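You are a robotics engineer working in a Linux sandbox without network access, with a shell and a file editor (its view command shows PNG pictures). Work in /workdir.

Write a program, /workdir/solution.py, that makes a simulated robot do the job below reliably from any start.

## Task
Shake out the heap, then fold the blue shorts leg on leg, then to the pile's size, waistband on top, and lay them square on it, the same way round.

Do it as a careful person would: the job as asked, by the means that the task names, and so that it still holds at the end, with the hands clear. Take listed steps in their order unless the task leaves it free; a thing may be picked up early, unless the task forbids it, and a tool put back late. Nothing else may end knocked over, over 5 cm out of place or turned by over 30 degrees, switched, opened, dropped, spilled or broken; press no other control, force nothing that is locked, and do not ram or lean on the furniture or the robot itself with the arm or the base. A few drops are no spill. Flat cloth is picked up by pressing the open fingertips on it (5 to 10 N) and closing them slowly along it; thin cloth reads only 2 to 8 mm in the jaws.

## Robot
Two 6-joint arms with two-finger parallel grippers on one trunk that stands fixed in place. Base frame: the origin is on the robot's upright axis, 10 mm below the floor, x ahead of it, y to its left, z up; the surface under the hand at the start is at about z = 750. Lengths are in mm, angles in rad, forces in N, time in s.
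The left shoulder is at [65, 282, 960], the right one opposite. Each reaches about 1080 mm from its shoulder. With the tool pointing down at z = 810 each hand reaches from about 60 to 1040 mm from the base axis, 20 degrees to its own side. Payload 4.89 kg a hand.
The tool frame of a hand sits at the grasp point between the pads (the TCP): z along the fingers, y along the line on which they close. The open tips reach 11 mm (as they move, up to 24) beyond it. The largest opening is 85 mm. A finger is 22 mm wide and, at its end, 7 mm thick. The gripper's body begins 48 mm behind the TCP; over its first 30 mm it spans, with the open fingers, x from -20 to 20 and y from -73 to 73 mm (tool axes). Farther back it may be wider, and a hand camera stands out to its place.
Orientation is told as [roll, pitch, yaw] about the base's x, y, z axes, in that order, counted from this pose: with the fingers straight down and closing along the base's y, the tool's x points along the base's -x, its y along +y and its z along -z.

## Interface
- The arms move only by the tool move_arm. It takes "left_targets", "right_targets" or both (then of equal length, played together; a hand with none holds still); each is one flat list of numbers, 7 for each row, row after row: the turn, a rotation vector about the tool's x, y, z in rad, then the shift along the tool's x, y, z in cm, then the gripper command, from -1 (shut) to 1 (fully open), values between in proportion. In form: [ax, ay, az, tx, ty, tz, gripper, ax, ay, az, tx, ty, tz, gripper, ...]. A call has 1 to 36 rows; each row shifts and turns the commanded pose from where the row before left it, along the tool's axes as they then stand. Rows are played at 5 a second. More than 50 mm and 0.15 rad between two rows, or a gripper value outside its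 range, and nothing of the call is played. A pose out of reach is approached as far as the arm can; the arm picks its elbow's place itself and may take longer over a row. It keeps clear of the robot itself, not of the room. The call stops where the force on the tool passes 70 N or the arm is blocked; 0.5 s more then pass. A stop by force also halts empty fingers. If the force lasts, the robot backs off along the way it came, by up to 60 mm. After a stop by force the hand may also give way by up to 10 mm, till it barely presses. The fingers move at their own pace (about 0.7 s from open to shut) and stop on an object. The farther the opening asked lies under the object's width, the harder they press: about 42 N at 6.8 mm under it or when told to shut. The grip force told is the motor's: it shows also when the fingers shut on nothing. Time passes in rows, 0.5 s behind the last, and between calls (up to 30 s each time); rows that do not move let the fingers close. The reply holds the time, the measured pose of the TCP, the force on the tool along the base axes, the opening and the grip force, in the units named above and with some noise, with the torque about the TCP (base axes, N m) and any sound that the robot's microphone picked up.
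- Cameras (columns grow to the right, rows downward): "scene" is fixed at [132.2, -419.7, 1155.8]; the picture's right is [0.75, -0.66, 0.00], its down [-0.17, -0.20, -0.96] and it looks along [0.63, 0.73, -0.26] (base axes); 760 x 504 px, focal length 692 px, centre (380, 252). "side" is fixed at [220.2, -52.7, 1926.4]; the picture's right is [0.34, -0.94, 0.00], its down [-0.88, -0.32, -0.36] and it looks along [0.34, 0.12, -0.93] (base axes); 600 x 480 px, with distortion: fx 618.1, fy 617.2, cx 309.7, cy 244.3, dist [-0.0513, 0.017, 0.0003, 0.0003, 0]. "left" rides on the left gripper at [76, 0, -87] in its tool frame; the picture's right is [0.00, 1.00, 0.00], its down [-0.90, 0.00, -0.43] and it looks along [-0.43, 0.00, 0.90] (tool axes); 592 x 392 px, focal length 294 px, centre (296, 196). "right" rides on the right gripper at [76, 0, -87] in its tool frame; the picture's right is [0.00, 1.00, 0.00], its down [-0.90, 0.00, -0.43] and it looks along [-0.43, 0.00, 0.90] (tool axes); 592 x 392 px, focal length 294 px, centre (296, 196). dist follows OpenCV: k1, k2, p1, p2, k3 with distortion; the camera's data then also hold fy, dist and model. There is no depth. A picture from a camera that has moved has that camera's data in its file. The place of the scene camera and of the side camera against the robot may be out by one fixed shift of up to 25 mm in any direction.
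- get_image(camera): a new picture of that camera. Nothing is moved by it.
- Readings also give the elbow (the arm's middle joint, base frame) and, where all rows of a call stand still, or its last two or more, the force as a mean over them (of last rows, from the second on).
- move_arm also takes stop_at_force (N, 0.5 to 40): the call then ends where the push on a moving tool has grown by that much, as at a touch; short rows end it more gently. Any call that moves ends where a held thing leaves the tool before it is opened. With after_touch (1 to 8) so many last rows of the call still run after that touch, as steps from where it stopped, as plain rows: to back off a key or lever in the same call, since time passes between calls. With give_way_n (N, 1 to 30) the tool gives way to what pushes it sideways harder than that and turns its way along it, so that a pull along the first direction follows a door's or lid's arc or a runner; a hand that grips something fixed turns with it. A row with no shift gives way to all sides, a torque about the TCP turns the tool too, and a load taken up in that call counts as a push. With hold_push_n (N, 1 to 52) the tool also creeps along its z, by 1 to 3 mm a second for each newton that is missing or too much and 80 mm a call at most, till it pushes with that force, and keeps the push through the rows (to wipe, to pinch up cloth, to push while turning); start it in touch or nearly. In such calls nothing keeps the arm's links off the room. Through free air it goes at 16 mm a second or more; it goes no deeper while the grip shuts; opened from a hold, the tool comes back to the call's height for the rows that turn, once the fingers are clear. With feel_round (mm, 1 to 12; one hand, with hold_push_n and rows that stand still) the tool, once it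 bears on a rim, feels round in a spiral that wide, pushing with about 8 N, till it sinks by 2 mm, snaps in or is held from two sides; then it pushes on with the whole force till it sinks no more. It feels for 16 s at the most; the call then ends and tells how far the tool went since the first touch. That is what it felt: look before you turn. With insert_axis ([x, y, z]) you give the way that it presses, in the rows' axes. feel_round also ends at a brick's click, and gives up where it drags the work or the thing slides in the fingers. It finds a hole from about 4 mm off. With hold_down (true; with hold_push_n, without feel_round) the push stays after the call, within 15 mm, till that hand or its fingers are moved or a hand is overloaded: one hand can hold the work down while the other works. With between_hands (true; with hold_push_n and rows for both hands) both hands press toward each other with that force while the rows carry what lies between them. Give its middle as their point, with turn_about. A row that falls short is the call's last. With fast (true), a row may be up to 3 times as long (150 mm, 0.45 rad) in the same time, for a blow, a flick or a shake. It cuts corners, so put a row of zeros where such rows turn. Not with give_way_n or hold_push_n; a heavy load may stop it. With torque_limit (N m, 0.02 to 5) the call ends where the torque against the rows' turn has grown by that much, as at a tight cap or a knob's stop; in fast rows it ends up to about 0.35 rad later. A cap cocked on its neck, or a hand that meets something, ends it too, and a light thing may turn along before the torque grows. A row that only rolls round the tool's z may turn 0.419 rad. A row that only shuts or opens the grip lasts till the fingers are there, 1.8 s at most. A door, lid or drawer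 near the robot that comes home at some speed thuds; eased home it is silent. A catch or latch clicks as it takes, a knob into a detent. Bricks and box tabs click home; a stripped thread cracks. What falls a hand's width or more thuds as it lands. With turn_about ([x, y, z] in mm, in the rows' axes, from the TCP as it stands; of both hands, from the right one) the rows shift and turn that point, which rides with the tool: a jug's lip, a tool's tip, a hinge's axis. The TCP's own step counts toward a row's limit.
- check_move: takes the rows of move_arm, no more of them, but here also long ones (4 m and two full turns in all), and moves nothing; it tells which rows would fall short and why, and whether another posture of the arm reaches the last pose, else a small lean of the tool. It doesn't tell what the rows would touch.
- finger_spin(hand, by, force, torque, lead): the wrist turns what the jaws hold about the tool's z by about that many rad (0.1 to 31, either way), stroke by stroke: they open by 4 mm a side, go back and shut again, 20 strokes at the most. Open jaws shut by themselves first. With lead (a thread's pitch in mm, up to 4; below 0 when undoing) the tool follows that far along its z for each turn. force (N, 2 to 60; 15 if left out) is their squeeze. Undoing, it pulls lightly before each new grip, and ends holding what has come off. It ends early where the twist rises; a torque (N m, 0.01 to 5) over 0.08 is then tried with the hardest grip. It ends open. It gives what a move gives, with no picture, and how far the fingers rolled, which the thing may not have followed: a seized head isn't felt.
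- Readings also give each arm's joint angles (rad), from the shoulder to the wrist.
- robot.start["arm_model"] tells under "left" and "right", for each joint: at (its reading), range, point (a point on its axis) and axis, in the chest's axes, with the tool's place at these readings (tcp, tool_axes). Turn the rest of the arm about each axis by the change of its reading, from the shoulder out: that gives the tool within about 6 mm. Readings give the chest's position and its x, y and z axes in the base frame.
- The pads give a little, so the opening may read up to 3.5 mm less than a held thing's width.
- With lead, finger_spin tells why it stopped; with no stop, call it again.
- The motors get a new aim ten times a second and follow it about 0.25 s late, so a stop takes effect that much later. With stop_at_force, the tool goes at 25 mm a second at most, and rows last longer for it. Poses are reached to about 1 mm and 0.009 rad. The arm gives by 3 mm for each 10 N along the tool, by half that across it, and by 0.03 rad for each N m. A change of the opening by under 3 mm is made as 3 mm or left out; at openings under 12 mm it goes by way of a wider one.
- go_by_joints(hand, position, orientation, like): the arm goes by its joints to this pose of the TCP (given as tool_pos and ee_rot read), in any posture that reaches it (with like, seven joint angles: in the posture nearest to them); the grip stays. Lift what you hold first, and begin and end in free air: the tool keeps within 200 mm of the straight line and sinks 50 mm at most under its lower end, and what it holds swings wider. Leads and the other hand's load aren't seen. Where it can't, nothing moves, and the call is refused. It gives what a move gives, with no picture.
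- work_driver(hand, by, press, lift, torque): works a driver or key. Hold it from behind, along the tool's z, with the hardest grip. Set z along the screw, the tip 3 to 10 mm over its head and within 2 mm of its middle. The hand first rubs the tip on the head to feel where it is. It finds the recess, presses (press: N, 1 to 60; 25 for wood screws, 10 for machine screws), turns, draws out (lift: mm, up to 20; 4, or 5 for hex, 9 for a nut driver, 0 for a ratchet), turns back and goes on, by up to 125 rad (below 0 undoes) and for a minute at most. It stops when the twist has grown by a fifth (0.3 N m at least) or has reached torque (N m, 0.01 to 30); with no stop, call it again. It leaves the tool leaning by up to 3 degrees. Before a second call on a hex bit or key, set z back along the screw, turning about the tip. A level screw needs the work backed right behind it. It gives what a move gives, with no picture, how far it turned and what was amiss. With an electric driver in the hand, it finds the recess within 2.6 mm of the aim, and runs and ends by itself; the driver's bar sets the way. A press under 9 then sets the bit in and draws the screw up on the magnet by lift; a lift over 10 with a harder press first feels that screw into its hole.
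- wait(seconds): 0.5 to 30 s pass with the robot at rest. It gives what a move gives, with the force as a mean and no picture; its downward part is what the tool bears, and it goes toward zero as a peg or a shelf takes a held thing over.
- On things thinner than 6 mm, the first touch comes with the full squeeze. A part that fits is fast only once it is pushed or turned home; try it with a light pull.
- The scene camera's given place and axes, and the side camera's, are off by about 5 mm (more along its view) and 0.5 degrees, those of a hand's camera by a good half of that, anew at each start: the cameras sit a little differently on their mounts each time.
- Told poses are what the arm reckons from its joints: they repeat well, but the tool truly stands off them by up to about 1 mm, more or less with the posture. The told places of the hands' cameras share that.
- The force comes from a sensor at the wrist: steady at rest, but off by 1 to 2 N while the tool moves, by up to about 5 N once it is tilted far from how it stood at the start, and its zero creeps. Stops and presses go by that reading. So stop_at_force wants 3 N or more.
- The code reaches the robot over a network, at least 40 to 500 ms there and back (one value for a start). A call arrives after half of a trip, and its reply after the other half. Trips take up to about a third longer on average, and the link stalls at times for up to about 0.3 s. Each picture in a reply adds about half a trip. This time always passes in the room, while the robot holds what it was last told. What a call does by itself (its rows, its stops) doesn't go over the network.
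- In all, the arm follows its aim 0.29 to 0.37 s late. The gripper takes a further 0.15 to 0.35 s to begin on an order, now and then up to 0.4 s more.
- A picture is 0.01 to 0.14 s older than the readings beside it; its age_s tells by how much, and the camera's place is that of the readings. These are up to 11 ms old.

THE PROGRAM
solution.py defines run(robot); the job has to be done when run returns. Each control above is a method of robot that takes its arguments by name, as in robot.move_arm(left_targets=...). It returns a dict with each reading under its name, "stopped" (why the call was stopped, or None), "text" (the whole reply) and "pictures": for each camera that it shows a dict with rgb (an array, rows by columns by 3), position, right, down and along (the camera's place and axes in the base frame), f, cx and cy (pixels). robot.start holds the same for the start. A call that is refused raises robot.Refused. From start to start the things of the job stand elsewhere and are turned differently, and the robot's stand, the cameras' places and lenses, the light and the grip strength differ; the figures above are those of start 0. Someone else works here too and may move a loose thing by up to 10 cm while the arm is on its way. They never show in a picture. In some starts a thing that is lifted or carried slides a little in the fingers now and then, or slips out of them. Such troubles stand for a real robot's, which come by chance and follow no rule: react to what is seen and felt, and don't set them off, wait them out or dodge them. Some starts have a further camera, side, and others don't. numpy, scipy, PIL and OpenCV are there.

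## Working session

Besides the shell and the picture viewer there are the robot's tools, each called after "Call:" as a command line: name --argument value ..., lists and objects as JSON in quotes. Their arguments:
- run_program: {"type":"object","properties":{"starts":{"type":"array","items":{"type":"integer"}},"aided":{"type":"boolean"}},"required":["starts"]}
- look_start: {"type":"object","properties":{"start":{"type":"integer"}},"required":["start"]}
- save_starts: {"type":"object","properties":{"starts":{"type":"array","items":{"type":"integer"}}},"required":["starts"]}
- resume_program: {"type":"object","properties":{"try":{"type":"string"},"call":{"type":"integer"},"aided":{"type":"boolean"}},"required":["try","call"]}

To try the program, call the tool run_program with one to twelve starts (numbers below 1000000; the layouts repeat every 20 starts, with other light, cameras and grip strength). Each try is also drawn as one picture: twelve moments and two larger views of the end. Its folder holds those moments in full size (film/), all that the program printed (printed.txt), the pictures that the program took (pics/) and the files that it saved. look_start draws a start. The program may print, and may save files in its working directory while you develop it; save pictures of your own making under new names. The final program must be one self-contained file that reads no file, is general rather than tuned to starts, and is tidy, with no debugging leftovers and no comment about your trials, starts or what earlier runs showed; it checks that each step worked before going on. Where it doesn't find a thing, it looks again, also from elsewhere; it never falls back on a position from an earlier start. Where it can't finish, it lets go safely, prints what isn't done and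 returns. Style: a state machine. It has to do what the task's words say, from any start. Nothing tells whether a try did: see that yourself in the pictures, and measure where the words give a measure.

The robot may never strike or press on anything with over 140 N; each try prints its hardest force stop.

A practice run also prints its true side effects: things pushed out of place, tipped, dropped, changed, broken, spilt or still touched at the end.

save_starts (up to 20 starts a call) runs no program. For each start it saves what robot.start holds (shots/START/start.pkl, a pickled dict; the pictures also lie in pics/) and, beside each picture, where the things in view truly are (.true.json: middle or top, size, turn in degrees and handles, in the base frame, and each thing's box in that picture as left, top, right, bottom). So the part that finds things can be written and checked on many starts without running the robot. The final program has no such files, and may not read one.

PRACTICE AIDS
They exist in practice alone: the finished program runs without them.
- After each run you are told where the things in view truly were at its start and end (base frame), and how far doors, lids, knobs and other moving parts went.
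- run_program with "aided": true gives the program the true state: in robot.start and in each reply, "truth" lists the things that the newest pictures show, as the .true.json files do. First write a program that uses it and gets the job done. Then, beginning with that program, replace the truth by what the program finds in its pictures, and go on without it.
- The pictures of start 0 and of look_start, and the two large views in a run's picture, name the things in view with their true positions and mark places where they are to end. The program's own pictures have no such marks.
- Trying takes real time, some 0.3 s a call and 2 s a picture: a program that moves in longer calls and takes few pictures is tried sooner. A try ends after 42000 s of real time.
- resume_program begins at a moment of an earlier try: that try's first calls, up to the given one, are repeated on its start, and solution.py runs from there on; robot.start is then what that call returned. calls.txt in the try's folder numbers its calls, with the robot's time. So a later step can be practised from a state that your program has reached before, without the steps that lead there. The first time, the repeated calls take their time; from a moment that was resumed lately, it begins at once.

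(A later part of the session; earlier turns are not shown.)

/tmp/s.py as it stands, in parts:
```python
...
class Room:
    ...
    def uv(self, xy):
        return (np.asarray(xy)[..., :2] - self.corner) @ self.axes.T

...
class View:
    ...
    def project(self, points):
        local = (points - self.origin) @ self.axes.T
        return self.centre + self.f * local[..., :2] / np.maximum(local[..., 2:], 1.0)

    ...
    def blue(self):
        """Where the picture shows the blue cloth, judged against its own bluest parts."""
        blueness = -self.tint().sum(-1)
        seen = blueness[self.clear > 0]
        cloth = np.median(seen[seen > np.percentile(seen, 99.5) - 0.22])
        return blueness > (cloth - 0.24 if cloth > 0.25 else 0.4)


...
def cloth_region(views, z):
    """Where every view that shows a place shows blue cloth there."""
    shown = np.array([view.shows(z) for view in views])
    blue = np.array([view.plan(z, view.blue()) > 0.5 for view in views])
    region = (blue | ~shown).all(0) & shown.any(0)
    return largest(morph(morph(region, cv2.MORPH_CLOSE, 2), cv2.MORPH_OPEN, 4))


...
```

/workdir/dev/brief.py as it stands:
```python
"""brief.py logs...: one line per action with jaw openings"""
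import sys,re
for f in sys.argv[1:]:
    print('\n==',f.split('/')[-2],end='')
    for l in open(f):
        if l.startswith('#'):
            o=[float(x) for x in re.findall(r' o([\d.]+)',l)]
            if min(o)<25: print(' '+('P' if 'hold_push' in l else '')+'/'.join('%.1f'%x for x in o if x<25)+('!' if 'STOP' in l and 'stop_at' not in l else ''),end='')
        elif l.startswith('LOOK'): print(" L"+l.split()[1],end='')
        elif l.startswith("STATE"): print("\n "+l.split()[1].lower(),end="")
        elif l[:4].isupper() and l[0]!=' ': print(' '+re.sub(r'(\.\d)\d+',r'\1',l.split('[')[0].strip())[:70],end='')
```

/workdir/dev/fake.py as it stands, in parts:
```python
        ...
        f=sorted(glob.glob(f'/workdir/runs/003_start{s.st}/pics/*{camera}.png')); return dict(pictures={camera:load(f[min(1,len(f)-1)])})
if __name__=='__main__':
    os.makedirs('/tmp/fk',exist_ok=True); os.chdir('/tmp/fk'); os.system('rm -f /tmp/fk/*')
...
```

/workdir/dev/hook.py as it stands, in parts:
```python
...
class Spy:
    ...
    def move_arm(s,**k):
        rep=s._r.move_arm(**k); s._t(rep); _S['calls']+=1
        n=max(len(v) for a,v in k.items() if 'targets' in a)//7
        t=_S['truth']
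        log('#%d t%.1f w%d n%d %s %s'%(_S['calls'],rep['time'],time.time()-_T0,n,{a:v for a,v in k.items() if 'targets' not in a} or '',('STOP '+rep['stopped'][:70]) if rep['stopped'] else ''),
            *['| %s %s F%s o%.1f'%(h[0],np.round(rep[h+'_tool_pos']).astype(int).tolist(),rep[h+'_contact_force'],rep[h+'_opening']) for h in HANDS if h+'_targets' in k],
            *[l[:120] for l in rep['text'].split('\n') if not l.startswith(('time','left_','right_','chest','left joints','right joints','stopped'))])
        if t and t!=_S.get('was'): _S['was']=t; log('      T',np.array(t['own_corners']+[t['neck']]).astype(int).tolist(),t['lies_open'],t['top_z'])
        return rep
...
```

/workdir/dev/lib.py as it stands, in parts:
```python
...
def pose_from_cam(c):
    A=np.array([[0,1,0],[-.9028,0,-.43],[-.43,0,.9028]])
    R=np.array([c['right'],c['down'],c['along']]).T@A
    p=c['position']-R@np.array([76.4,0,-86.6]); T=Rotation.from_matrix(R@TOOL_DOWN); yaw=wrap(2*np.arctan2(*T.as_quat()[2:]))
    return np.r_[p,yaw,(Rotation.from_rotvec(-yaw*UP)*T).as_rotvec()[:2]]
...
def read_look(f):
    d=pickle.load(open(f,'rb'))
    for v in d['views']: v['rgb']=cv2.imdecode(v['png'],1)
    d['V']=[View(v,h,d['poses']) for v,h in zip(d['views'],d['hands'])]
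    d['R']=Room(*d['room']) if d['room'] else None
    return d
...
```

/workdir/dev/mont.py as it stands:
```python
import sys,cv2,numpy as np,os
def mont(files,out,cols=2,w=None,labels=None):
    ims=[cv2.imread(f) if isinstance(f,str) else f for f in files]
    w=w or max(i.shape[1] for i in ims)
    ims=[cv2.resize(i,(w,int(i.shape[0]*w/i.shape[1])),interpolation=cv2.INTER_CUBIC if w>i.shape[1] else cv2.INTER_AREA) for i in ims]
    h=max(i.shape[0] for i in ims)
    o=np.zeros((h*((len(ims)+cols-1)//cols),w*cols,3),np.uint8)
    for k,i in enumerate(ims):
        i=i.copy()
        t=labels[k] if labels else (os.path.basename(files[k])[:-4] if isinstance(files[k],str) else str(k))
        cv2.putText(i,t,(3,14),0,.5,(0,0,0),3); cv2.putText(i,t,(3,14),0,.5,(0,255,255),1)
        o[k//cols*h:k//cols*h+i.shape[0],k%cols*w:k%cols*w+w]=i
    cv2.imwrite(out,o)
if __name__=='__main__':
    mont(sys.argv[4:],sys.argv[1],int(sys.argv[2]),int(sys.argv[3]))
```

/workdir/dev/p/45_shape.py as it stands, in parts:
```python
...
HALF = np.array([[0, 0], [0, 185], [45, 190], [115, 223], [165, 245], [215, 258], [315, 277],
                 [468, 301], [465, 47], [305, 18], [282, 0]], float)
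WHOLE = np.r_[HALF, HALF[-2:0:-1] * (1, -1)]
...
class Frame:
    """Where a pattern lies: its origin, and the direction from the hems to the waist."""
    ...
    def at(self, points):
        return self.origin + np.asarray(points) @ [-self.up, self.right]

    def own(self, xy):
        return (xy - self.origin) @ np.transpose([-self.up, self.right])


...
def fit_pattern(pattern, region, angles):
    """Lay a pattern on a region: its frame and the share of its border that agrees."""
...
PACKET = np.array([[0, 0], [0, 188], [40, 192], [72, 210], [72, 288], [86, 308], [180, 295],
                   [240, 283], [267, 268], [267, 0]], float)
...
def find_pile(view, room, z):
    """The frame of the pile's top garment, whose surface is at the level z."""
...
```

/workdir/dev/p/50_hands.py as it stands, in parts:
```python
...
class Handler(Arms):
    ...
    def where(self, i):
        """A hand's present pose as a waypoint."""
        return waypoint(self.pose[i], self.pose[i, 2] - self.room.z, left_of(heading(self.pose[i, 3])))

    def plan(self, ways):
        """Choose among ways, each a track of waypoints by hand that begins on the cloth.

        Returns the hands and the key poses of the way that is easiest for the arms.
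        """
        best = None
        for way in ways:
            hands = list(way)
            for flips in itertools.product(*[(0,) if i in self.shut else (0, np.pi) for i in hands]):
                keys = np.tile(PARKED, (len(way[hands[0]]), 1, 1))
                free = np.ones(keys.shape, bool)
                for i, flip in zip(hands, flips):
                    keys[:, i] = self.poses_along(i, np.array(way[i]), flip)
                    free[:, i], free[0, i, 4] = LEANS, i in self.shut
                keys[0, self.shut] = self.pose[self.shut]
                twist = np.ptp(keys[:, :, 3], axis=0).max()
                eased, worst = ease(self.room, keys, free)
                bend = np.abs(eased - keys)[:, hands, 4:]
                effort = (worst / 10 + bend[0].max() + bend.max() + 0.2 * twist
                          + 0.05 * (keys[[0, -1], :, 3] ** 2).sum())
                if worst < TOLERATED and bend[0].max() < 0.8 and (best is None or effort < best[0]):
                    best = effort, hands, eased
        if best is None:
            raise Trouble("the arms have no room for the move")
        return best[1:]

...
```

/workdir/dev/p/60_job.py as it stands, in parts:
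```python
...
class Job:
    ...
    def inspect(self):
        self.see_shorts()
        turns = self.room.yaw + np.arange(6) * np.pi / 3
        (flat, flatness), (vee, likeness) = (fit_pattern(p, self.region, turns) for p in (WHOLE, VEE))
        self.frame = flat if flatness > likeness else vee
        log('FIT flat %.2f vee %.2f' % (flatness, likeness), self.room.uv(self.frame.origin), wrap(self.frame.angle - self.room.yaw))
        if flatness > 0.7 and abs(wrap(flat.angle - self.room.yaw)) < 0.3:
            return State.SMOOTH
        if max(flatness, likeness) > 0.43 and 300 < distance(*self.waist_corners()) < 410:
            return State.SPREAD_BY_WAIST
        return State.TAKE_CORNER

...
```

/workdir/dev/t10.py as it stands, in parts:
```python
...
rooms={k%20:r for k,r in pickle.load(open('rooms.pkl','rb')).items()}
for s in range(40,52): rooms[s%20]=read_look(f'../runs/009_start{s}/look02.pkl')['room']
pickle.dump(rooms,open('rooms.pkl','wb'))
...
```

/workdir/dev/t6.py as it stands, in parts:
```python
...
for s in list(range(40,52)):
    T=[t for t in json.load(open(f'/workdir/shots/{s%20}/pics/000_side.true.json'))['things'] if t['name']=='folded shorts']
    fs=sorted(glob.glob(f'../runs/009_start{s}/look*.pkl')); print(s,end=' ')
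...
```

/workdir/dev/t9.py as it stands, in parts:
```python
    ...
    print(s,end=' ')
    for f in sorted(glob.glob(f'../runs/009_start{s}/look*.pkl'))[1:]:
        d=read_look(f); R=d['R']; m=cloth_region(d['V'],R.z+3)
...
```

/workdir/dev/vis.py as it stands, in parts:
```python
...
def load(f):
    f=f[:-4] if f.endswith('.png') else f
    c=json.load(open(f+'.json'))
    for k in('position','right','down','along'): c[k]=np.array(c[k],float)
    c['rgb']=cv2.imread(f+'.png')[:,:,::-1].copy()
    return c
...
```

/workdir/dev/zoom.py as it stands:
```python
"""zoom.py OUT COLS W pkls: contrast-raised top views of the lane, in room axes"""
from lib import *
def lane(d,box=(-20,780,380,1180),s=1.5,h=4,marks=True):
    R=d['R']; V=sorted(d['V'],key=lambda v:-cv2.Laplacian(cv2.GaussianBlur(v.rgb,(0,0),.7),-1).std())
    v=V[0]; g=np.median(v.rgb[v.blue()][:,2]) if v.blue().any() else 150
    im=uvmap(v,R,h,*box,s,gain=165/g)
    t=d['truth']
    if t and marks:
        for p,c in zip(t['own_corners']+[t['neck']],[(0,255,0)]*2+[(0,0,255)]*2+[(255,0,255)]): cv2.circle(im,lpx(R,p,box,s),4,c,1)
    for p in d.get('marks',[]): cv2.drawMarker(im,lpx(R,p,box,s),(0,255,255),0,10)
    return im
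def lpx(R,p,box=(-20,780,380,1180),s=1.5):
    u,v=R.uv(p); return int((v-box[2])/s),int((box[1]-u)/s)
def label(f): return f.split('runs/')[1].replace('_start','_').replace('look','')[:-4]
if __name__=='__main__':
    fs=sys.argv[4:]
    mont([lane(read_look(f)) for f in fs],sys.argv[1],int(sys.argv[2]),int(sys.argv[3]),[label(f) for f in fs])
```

```bash
cd /workdir/dev; python - <<'E'
s=open('brief.py').read()
s=s.replace('''print("\\n "+l.split()[1].lower(),end="")''','''print(("\\n " if l.split()[1] in("INSPECT",) else " |")+"".join(w[0] for w in l.split()[1].lower().split("_")),end=""); last=None''')
s=s.replace("            if min(o)<25: print(","            key=[x>0 for x in o if x<25]\n            if min(o)<25 and ('hold_push' in l or not all(key) or 'STOP' in l and 'stop_at' not in l or 'stop_at' in l): print(")
s=s.replace("r'(\\.\\d)\\d+'","r'(\\.\\d\\d)\\d+'")
open('brief.py','w').write(s)
E
python brief.py ../runs/010_start*/log.txt | sed 's/ TAIL//g; s/FIT flat/F/; s/ vee /\//; s/TROUBLE the/!/g; s/cloth slipped out of the fingers @/slip/g; s/SPAN \([0-9]*\)\.[0-9]*/S\1/g; s/arms have no room/noroom/g; s/pinch caught no cloth @/miss/g' | cut -c1-420
```

```text
== 010_start52 |s L1
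 i L2 F 0.18/0.23 |tc P10.1 |to |tt L3 P7.3 3.5/7.7 S444 |to |tt L4 P3.1 3.5/3.1 S563 |to |tt L5 P6.6 4.9/3.1 S630 |sbh 0.0/3.1 ! slip |r |to |tt L6 P3.1 2.8/3.1 S617 |sbh
 i L7 F 0.35/0.35 |tc P5.9 |to |tt L8 P6.3 5.2/2.4 S621 |sbh
 i L9 F 0.50/0.69 |sbw P5.9/8.8 3.8/8.0 S331
 i L10 F 0.80/0.60 |s L11 FIT 0.77 |fl P6.3/5.9 |fop L12 FIT 0.82 P10.1/10.8 |su L13 PACKET
== 010_start53 |s L1
 i L2 F 0.19/0.23 |tc P6.1 |to |tt L3 P5.3 4.9/5.7 S530 |to |tt L4 P4.2 4.9/4.2 S528 |to |tt L5 P4.2 4.2/4.2 S580 |to |tt L6 P4.9 3.4/4.9 S593 |sbh
 i L7 F 0.50/0.66 |sbw P4.9/4.6 4.9/4.2 S328
 i L8 F 0.77/0.65 |s L9 FIT 0.72 |fl P4.2/8.7 |fop L10 FIT 0.79 P10.3/8.4 |su L11 PACKET
== 010_start54 |s L1
 i L2 F 0.14/0.17 |tc P7.5 |to |tt L3 P5.1 4.8/6.9 S468 |to |tt L4 P4.5 4.8/3.9 S515 |to |tt L5 P6.3 5.7/3.9 S544 |to |tt L6 P4.8 5.7/4.8 S491 |to |tt L7 P6.0 3.9/4.8 S561 |sbh
 i L8 F 0.46/0.65 |sbw P8.4/3.6 3.9/3.6 S333
 i L9 F 0.90/0.66 |s L10 FIT 0.86 |fl P3.9/4.5 |fop L11 FIT 0.90 P7.2/6.9 6.9/6.3! TROUBLE stopped in row 27 (left hand): the arm was blocked (forearm on |r |to |tt L12 L13 L14 ! shorts are not to be seen @ |r |to |tt L15 L16 L17 ! shorts are not to be seen @ |r |to |tt L18 L19 L20 ! shorts are not to be seen @ |r |to |tt L21 L22 L23 ! shorts are not to be seen @ |r |to |tt L24 L25 L26 ! shorts are not to be seen @ |
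== 010_start55 |s L1
 i L2 F 0.18/0.21 |tc P8.1 |to |tt L3 P5.2 5.2/5.9 S435 |to |tt L4 P6.3 5.2/6.3 S530 |to 0.0 ! slip |r
 i L5 F 0.29/0.30 |tc ! noroom for the move @ |r
 i L6 F 0.30/0.30 |tc ! noroom for the move @ |r
 i L7 F 0.29/0.30 |tc ! noroom for the move @ |r
 i L8 F 0.30/0.30 |tc ! noroom for the move @ |r
 i L9 F 0.29/0.30 |tc ! noroom for the move @ |r
 i L10 F 0.29/0.30 |tc ! noroom for the move @ |r
 i L11 F 0.29/0.30 |tc ! noroom for the move @ |r
 i L12 F 0.29/0.30 |tc ! noroom for the move @ |r
 i L13 F 0.30/0.30 |tc ! noroom for the move @ |r
 i L14 F 0.29/0.30 |tc ! noroom for the move @ |r
 i L15 F 0.29/0.30 |tc ! noroom for the move @ |r
 i L16 F 0.29/0.30 |tc ! noroom for the move @
== 010_start56 |s L1
 i L2 F 0.19/0.23 |tc P5.1 |to |tt L3 P4.4 4.1/4.8 S567 |to |tt L4 P7.1 4.1/6.1 S506 |to |tt L5 P8.5 3.1/6.1 S567 |to |tt L6 P8.2 3.1/6.5 S540 |to |tt L7 P3.7 3.7/6.1 S546 |to |tt L8 P6.1 3.1/6.5 S638 |sbh
 i L9 F 0.51/0.70 |sbw P4.1/7.1 4.1/4.8 S298
 i L10 F 0.58/0.46 |sbw P11.6/8.2 9.9/5.1 S314
 i L11 F 0.54/0.40 |sbw P6.5/4.4 5.1/4.1 S296
 i L12 F 0.60/0.42 |sbw P7.1/8.2 6.1/4.1 S299
 i L13 F 0.63/0.42 |sbw P7.1/10.9 6.5/10.5 S301
 i L14 F 0.43/0.37 |tc P9.9 |to |tt L15 P5.4 3.1/6.1 S614 |to |tt L16 P4.8 3.1/3.7 S632 |sbh
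 i L17 F 0.45/0.70 |sbw P11.2/6.5 10.5/4.8 S278
 i L18 F 0.47/0.37 |sbw P8.2/3.7 4.4/3.1 S301
 i L19 F 0.64/0.49 |sbw P3.7/4.4 3.1/4.1 S310
 i L20 F 0.75/0.57 |s L21 FIT 0.69 |fl P4.1/7.1 |fop L22 FIT 0.94 P8.5/11.9 |su L23 PACKET
== 010_start57 |s L1
 i L2 F 0.15/0.17 |tc P8.0 |to |tt L3 P7.2 6.8/6.4 S465 |to |tt L4 P3.6 6.4/3.2 S530 |to |tt L5 P7.6 6.8/3.2 S513 |to |tt L6 P5.2 6.8/4.8 S578 |sbh
 i L7 F 0.50/0.55 |sbw P5.2/3.6 5.2/3.6 S312
 i L8 F 0.70/0.55 |sbw P10.4/7.2 4.4/6.8 S322
 i L9 F 0.74/0.63 |s L10 FIT 0.65 |fl P6.4/4.0 |fop L11 FIT 0.86 P10.4/7.2 |su L12 PACKET
== 010_start58 |s L1
 i L2 F 0.18/0.20 |tc P8.4 |to |tt L3 P6.8 3.6/7.6 S450 |to |tt L4 P6.4 3.2/4.4 S587 |to |tt L5 P7.6 6.4/4.4 S503 |to |tt L6 P7.6 6.0/3.2 S539 |to |tt L7 P3.2 3.2/3.2 S535 |to |tt L8 P3.6 3.2/3.6 S572 |sbh
 i L9 F 0.43/0.47 |sbw P8.0/4.0 7.2/3.6 S325
 i L10 F 0.66/0.51 |sbw P9.2/6.8 8.0/4.8 S323
 i L11 F 0.66/0.54 |sbw P4.8/7.2 4.8/6.4 S320
 i L12 F 0.66/0.62 |sbw P4.4/9.6 4.4/9.6 S325
 i L13 F 0.71/0.65 |s L14 FIT 0.82 |fl P4.4/6.8 |fop L15 FIT 0.87 P7.6/6.8 |su L16 PACKET
== 010_start59 |s L1
 i L2 F 0.18/0.23 |tc P4.7 |to |tt L3 P6.8 3.6/4.7 S586 |to |tt L4 P8.1 3.6/7.3 S582 |to |tt L5 P2.9 2.9/4.7 S623 |sbh
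 i L6 F 0.44/0.52 |sbw P4.4/6.0 4.4/3.6 S330
 i L7 F 0.70/0.57 |sbw P6.8/4.4 6.5/4.4 S331
 i L8 F 0.78/0.63 |s L9 FIT 0.79 |fl P9.9/8.3 |fop L10 FIT 0.91 ! noroom for the move @ |r
 i L11 F 0.47/0.27 |tc P7.5 |to |tt L12 P7.5 5.7/3.6 S487 |to |tt L13 P4.7 5.2/4.7 S587 |to |tt L14 P7.5 6.5/4.7 S553 |to |tt L15 P4.7 4.7/4.7 S572 |sbh
 i L16 F 0.46/0.56 |sbw P4.4/9.9 4.4/4.7 S319
 i L17 F 0.85/0.57 |s L18 FIT 0.92 |fl P3.1/7.5 |fop L19 FIT 0.82 P7.5/8.3 |su L20 PACKET
== 010_start60 |s L1
 i L2 F 0.19/0.20 |tc P7.9 |to |tt L3 P5.9 4.8/7.7 S389 |to |tt L4 P4.0 4.4/4.0 S579 |to |tt L5 P4.8 4.4/3.5 S523 |to |tt L6 P4.4 4.0/4.4 S516 |to |tt L7 P7.7 6.8/4.4 S542 |to |tt L8 P8.4 6.8/7.9 S515 |to |tt L9 P5.9 4.0/7.7 S544 |sbh
 i L10 F 0.33/0.36 |tc P4.8 |to |tt L11 P5.3 5.3/4.8 S545 |to |tt L12 P5.5 3.3/5.3 S540 |to |tt L13 P5.9 5.5/5.3 S530 |to |tt L14 P5.9 3.5/3.5 S550 |to |tt L15 P4.0 4.0/3.5 S632 |sbh
 i L16 F 0.63/0.72 |sbw P8.8/6.8 2.9/4.8 S321
 i L17 F 0.79/0.55 |s L18 FIT 0.87 |fl P4.4/6.8 |fop L19 FIT 0.89 P9.7/9.9 |su L20 PACKET
== 010_start61 |s L1
 i L2 F 0.14/0.17 |tc P3.5 |to |tt L3 ! noroom for the move @ |r |to |tt L4 P10.8 8.1/3.5 S301 |to ! noroom for the move @ |r |to ! noroom for the move @ |r |to ! noroom for the move @ |r |to ! noroom for the move @ |r |to ! noroom for the move @ |r |to ! noroom for the move @ |r |to ! noroom for the move @ |r |to ! noroom for the move @ |r |to ! noroom for the move @ |r |to ! noroom for the move @ |r |to ! noroom fo
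== 010_start62 |s L1
 i L2 F 0.18/0.23 |tc P6.4 |to |tt L3 P3.6 4.4/3.6 S552 |to |tt L4 P3.6 3.2/3.6 S650 |sbh
 i L5 F 0.37/0.39 |tc P6.0 |to |tt L6 P4.4 4.8/2.8 S510 |to |tt L7 P6.4 6.0/2.8 S510 |to |tt L8 P4.0 6.0/3.6 S588 |sbh
 i L9 F 0.32/0.32 |tc P4.4 |to |tt L10 P7.6 3.2/5.6 S559 |to |tt L11 P7.2 6.4/5.2 S535 |to |tt L12 P4.8 5.2/4.8 S553 |to |tt L13 P5.2 4.8/3.2 S587 |sbh
 i L14 F 0.45/0.55 |sbw P7.2/7.2 6.4/6.4 S321
 i L15 F 0.71/0.46 |s L16 FIT 0.63 |fl P6.4/2.8 |fop L17 FIT 0.68 P8.8/10.4 |su L18 PACKET
== 010_start64 |s L1
 i L2 F 0.16/0.17 |tc P8.3 |to |tt L3 P6.8 3.2/7.2 S373 |to |tt L4 P5.0 2.9/4.7 S607 |sbh
 i L5 F 0.28/0.28 |tc P3.6 |to |tt L6 P7.2 4.0/3.6 S537 |to |tt L7 P4.3 4.0/4.3 S620 |sbh
 i L8 F 0.63/0.68 |sbw P10.4/4.0 10.4/4.0 S324
 i L9 F 0.68/0.53 |sbw P4.3/7.9 4.3/7.2 S335
 i L10 F 0.84/0.60 |s L11 FIT 0.83 |fl P6.5/7.9 |fop L12 FIT 0.92 P8.3/9.7 |su L13 PACKET
```

```bash
cd /workdir/dev; python zoom.py ../v/a.png 6 320 ../runs/010_start53/look0[3-6].pkl ../runs/010_start54/look0[3-7].pkl ../runs/010_start60/look0[4-9].pkl ../runs/010_start60/look1[1-5].pkl ../runs/010_start58/look0[5-8].pkl
```

```text
(no output)
```

View /workdir/v/a.png

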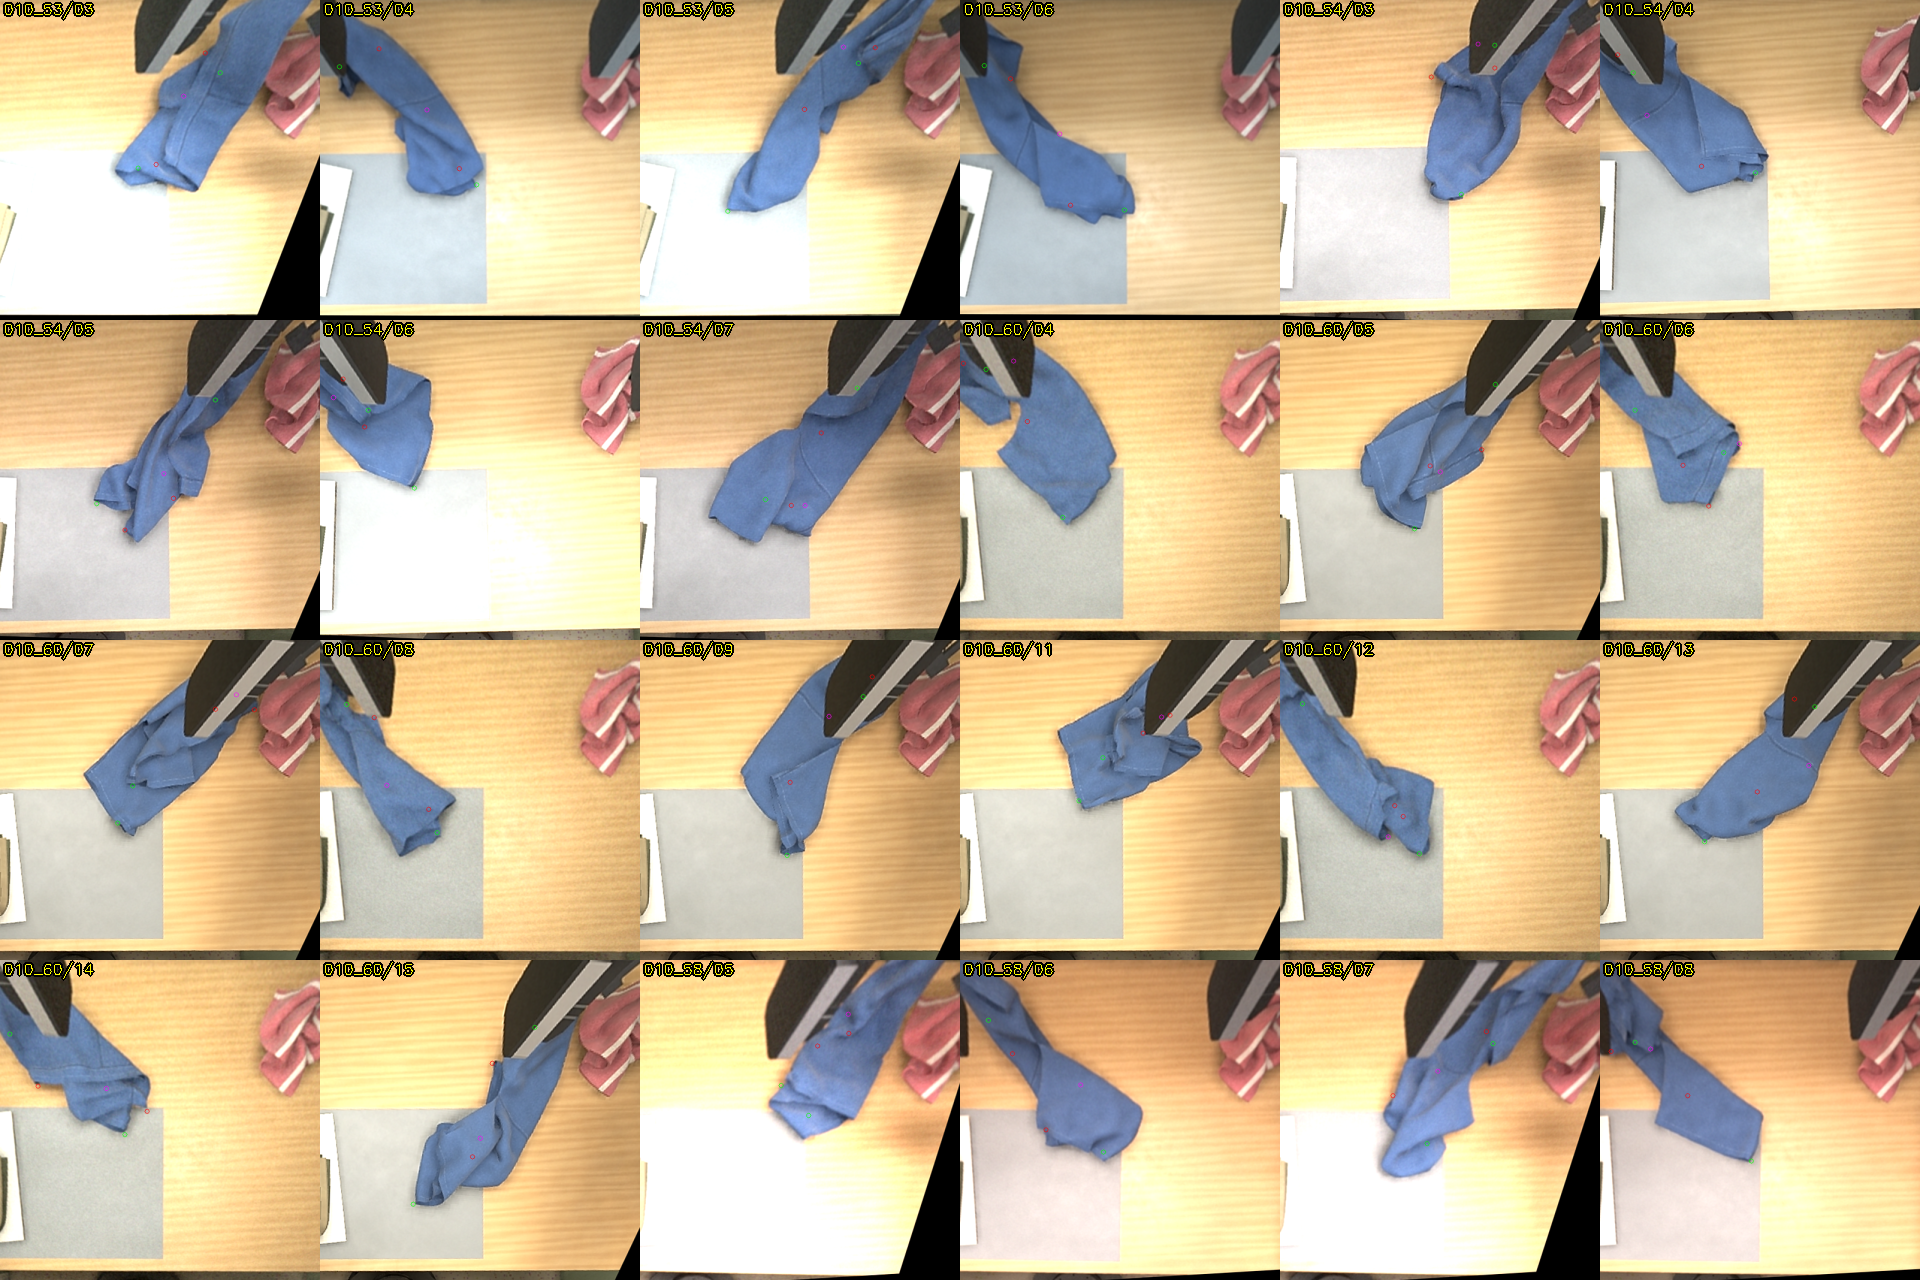

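```bash
cd /workdir/dev; r=../runs/010_start; python zoom.py ../v/a.png 6 320 ${r}56/look{09,10,11,12,13,20}.pkl ${r}58/look{09,10,11,12,13,14}.pkl ${r}54/look{08,09,10,11}.pkl ${r}62/look{15,16}.pkl ${r}57/look{07,08,09,10}.pkl ${r}53/look{08,09}.pkl; grep stop_at ${r}60/log.txt | cut -c1-20,70-230 | sed -n 2,9p; grep -B3 -A2 "blocked" ${r}54/log.txt | cut -c1-250
```

```text
#24 t65.3 w803 n27 {ht hand): the force on the tool changed by as mu | l [500, 128, 1316] F[-0.4, -0.9, -0.6] o4.8 | r [520, -256, 1313] F[0.4, 1.2, -0.8] o7.7
#37 t103.7 w1195 n20ight hand): the force on the tool changed by as mu | l [482, 222, 1316] F[-1.0, -2.0, -0.6] o4.4 | r [532, -346, 1314] F[0.6, 1.7, -1.3] o4.0
#50 t142.3 w1563 n19ight hand): the force on the tool changed by as mu | l [490, 197, 1314] F[-0.4, -1.9, -0.6] o4.4 | r [524, -319, 1315] F[0.2, 1.4, -1.1] o3.5
#63 t179.0 w1904 n22eft hand): the force on the tool changed by as muc | l [485, 190, 1315] F[-0.5, -2.6, -0.5] o4.0 | r [530, -318, 1313] F[-0.1, 1.2, -1.0] o4.4
#76 t216.8 w2329 n21eft hand): the force on the tool changed by as muc | l [487, 206, 1315] F[-0.8, -2.4, -0.8] o6.8 | r [523, -329, 1315] F[0.2, 1.7, -1.0] o4.4
#89 t257.7 w2800 n19ight hand): the force on the tool changed by as mu | l [484, 191, 1316] F[-0.9, -2.7, -1.1] o6.8 | r [527, -315, 1316] F[0.1, 2.6, -0.6] o7.9
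#102 t297.2 w3268 n1right hand): the force on the tool changed by as mu | l [490, 206, 1315] F[-0.7, -2.7, -0.4] o4.0 | r [524, -330, 1315] F[0.6, 2.0, -1.3] o7.7
#125 t363.1 w3767 n2left hand): the force on the tool changed by as muc | l [490, 207, 1316] F[-0.6, -2.6, -0.3] o5.3 | r [526, -330, 1314] F[1.0, 2.4, -1.2] o4.8
      T [[424, -319, 769], [429, -300, 751], [881, -187, 759], [869, -204, 767], [873, -23, 771]] 0.47 779.0
#118 t351.1 w3461 n6 {'hold_push_n': 10}  | l [597, -66, 780] F[-1.9, -2.6, 10.7] o7.2 | r [607, -228, 778] F[1.4, 1.7, 10.0] o6.9
      T [[456, -311, 776], [453, -298, 753], [850, -195, 759], [836, -214, 769], [844, -36, 776]] 0.41 802.0
#119 t357.7 w3546 n27  STOP stopped in row 27 (left hand): the arm was blocked (forearm on somethi | l [572, 553, 1108] F[-0.2, -3.4, -0.8] o6.9 | r [572, 384, 1101] F[1.8, 3.9, -2.8] o6.3 the left forearm leant on something, up to 41 N stops so far:
      T [[541, 358, 915], [566, 374, 903], [602, 421, 838], [618, 404, 856], [629, 573, 844]] 0.1 1120.0
TROUBLE stopped in row 27 (left hand): the arm was blocked (forearm on something outside); the commanded pose is now the measured one @ ['fold_onto_pile', 'carry']
STATE RECOVER
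#120 t359.7 w3570 n1   | l [573, 554, 1108] F[0.0, -0.2, 0.0] o60.0 the left forearm leant on something, up to 10 N stops so far: 1
```

View /workdir/v/a.png

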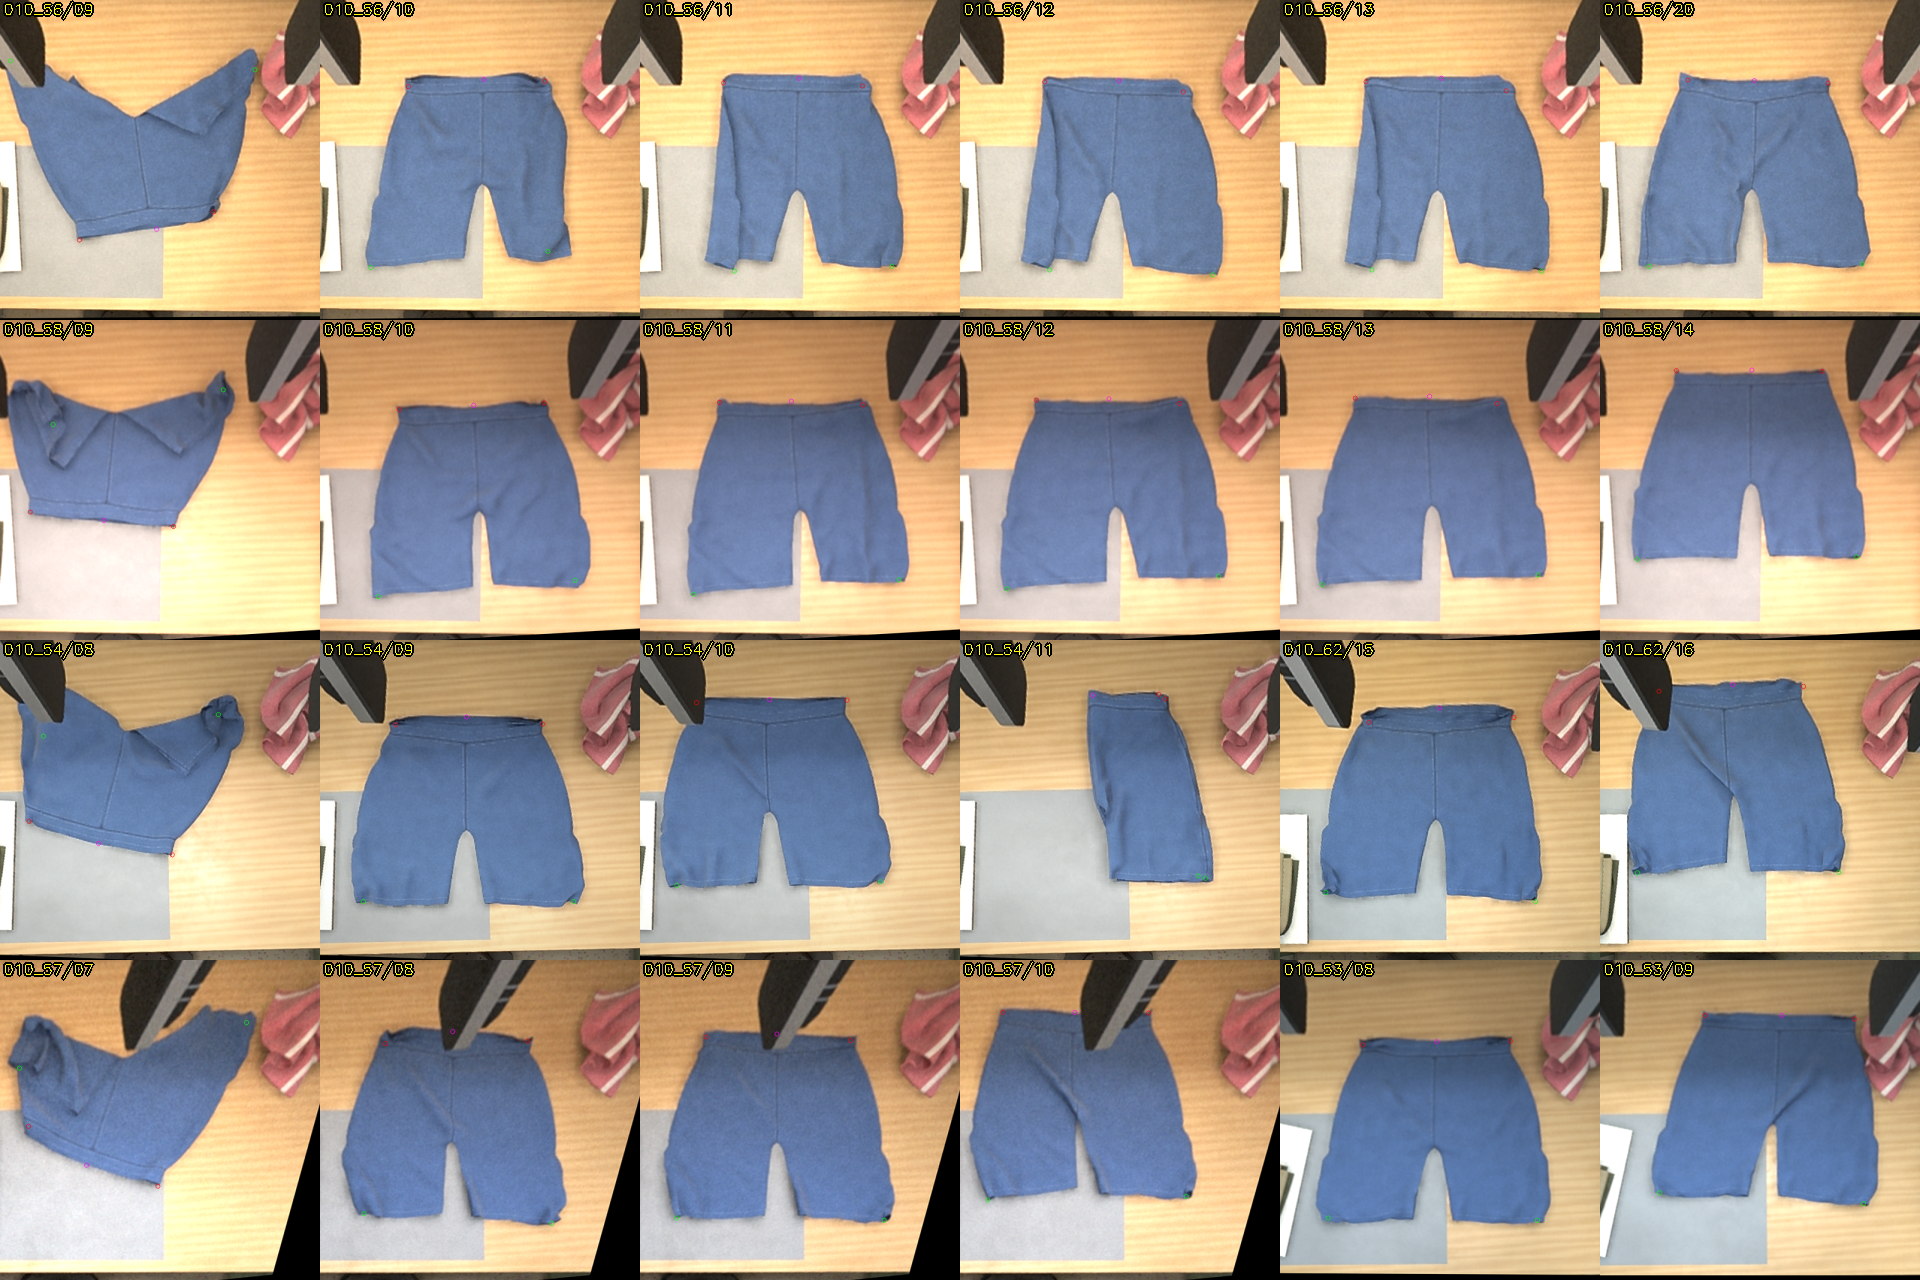

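```bash
cd /workdir/dev; cat > packs.py <<'E'
"""packs.py OUT COLS W dirs/pkls: last look at the pile, with the pile's outline, plus the scene crop"""
from lib import *
def pile_of(d):
    l=read_look(d+'/look02.pkl'); return find_pile(l['V'][0],l['R'],l['R'].z+42)[0]
def true_pile(st):
    T=[t for f in glob.glob(f'/workdir/shots/{st%20}/pics/*.true.json') for t in json.load(open(f))['things'] if t['name']=='folded shorts']
    t=max(T,key=lambda t:t['centre'][2]); a=np.radians(t['yaw']+90); return Frame(*np.array(t['centre'][:2])-Frame(0,0,a).at((133.5,154)),a)
def pack(f,scene=None):
    st=int(f.split('start')[1].split('/')[0].split('_')[0]); G=true_pile(st); d=read_look(f); R=d['R']; v=d['V'][0]
    S,W=np.mgrid[-70:350:1.1,-70:400:1.1]; P=np.dstack([G.at(np.dstack([S,W])),np.full(S.shape,R.z+52)])
    g=np.median(v.rgb[v.blue()][:,2])
    im=np.ascontiguousarray(np.clip(cv2.remap(v.rgb,v.project(P).astype(np.float32),None,cv2.INTER_CUBIC)*165/g,0,255).astype(np.uint8)[...,::-1])
    cv2.polylines(im,[((PACKET[:,::-1]+70)/1.1).astype(np.int32)],True,(0,255,255))
    t=d['truth']
    if t:
        for p,c in zip(t['own_corners']+[t['neck']],[(0,255,0)]*2+[(0,0,255)]*2+[(255,0,255)]): cv2.circle(im,((G.own(np.array(p[:2]))[::-1]+70)/1.1).astype(int).tolist(),4,c,1)
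        cv2.putText(im,'h %d'%(t['top_z']-R.z-42),(340,15),0,.55,(0,0,255),2)
    return im
def side(f,h=60):
    st=int(f.split('start')[1].split('/')[0].split('_')[0]); G=true_pile(st); c=load(f)
    p=np.array([c['right'],c['down'],c['along']])@(np.r_[G.at((133,154)),742+h]-c['position']); x,y=c['cx']+c['f']*p[0]/p[2],c['cy']+c['f']*p[1]/p[2]; r=240*c['f']/p[2]
    return cv2.resize(cv2.getRectSubPix(np.ascontiguousarray(c['rgb'][...,::-1]).astype(np.uint8),(int(2*r),int(r)),(x,y)),(428,214),interpolation=cv2.INTER_CUBIC)
if __name__=='__main__':
    ims=[]
    for a in sys.argv[4:]:
        if a.endswith('pkl'): ims.append(pack(a))
        elif a.endswith('png'): ims.append(side(a))
        else:
            im=pack(sorted(glob.glob(a+'/look*.pkl'))[-1]); sc=sorted(glob.glob(a+'/pics/*scene.png'))
            ims.append(np.vstack([im,side(sc[-1])]) if sc else im)
    mont(ims,sys.argv[1],int(sys.argv[2]),int(sys.argv[3]),[a.split('runs/')[1].replace('_start','_').replace('look','').replace('.pkl','') for a in sys.argv[4:]])
E
python packs.py ../v/a.png 5 385 ../runs/010_start{52,53,56,57,58,59,60,62,64}; cat > t7.py <<'E'
from lib import *
d=read_look('../runs/010_start54/look11.pkl'); R=d['R']; print(R.corner,R.yaw,R.uv(np.array([572,553])))
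E
python t7.py; ls ../runs/010_start54/ ../runs/010_start54/film | tr '\n' ' '; sed -n 119,120p ../runs/010_start54/calls.txt | cut -c1-300
```

```text
[208.7  669.02] 0.032000000000000306 [359.4  127.58]
../runs/010_start54/: calls.txt film film.png log.txt look01.pkl look02.pkl look03.pkl look04.pkl look05.pkl look06.pkl look07.pkl look08.pkl look09.pkl look10.pkl look11.pkl look12.pkl look13.pkl look14.pkl look15.pkl look16.pkl look17.pkl look18.pkl look19.pkl look20.pkl look21.pkl look22.pkl look23.pkl look24.pkl look25.pkl look26.pkl look27.pkl look28.pkl look29.pkl look30.pkl look31.pkl look32.pkl look33.pkl look34.pkl look35.pkl pics printed.txt solution.py  ../runs/010_start54/film: 00_0s.png 01_26s.png 02_55s.png 03_76s.png 04_109s.png 05_143s.png 06_192s.png 07_245s.png 08_305s.png 09_361s.png 10_448s.png 11_536s.png 119 357.7 s move_arm
120 359.7 s move_arm
```

View /workdir/v/a.png

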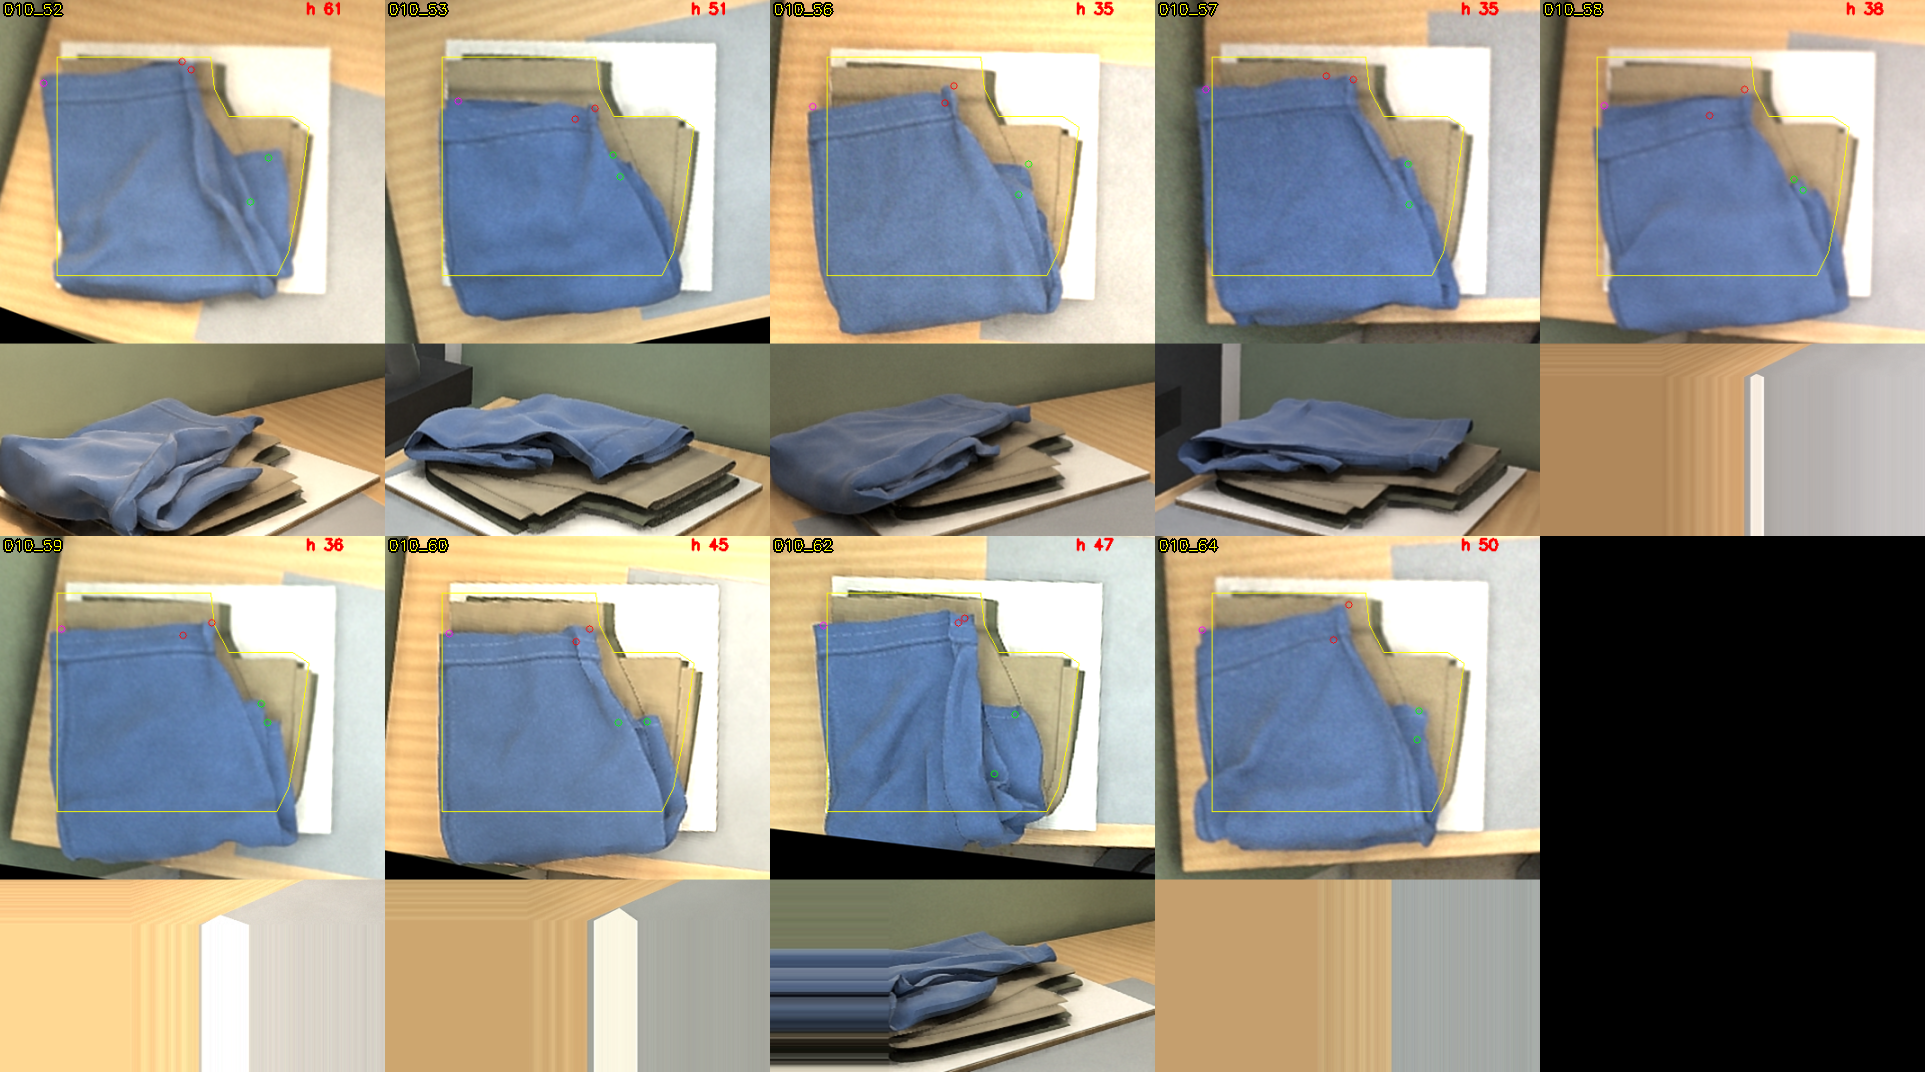

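```bash
cd /workdir/dev; cat > halves.py <<'E'
"""halves.py OUT COLS W pkls: half-folded (or flat) shorts in the fitted frame with the pattern"""
from lib import *
from zoom import label
def half(f):
    d=read_look(f); R=d['R']; m=cloth_region(d['V'],R.z+6); P=HALF if m.sum()*4<150000 else WHOLE; F,sh=fit_pattern(P,m,[R.yaw])
    w0=-50 if P is HALF else -345; s=1.2
    S,W=np.mgrid[-40:510:s,w0:345:s]; X=np.dstack([F.at(np.dstack([S,W])),np.full(S.shape,R.z+8)]); im=0
    for v in sorted(d['V'],key=lambda v:cv2.Laplacian(cv2.GaussianBlur(v.rgb,(0,0),.7),-1).std()):
        p=v.project(X).astype(np.float32); g=np.median(v.rgb[v.blue()][:,2])
        im=np.where(cv2.remap(v.clear,p,None,0)[...,None]>0,cv2.remap(v.rgb,p,None,cv2.INTER_CUBIC)*175/g,im)
    im=np.ascontiguousarray(np.clip(im,0,255).astype(np.uint8)[...,::-1]); q=lambda a:((np.asarray(a)[...,::-1]-(w0,-40))/s).astype(np.int32)
    cv2.polylines(im,[q(P)],True,(0,255,255)); t=d['truth']
    if t:
        for p,c in zip(t['own_corners']+[t['neck']],[(0,255,0)]*2+[(0,0,255)]*2+[(255,0,255)]): cv2.circle(im,q(F.own(np.array(p[:2]))).tolist(),4,c,1)
        cv2.putText(im,'h%d o%.2f'%(t['top_z']-R.z,t['lies_open']),(im.shape[1]-110,15),0,.55,(0,0,255),2)
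    return im
if __name__=='__main__': mont([half(f) for f in sys.argv[4:]],sys.argv[1],int(sys.argv[2]),int(sys.argv[3]),[label(f) for f in sys.argv[4:]])
E
r=../runs/010_start; python halves.py ../v/a.png 6 300 ${r}52/look12.pkl ${r}53/look10.pkl ${r}56/look22.pkl ${r}57/look11.pkl ${r}58/look15.pkl ${r}64/look12.pkl; python mont.py ../v/b.png 3 600 $(ls ${r}53/pics/*scene.png | tail -2 | head -1) $(ls ${r}57/pics/*scene.png | tail -2 | head -1) ${r}54/film/09_361s.png; python -c "
import cv2,numpy as np; cv2.imwrite('../v/a.png',np.vstack([cv2.imread('../v/a.png'),cv2.imread('../v/b.png')]))"
```

```text
(no output)
```

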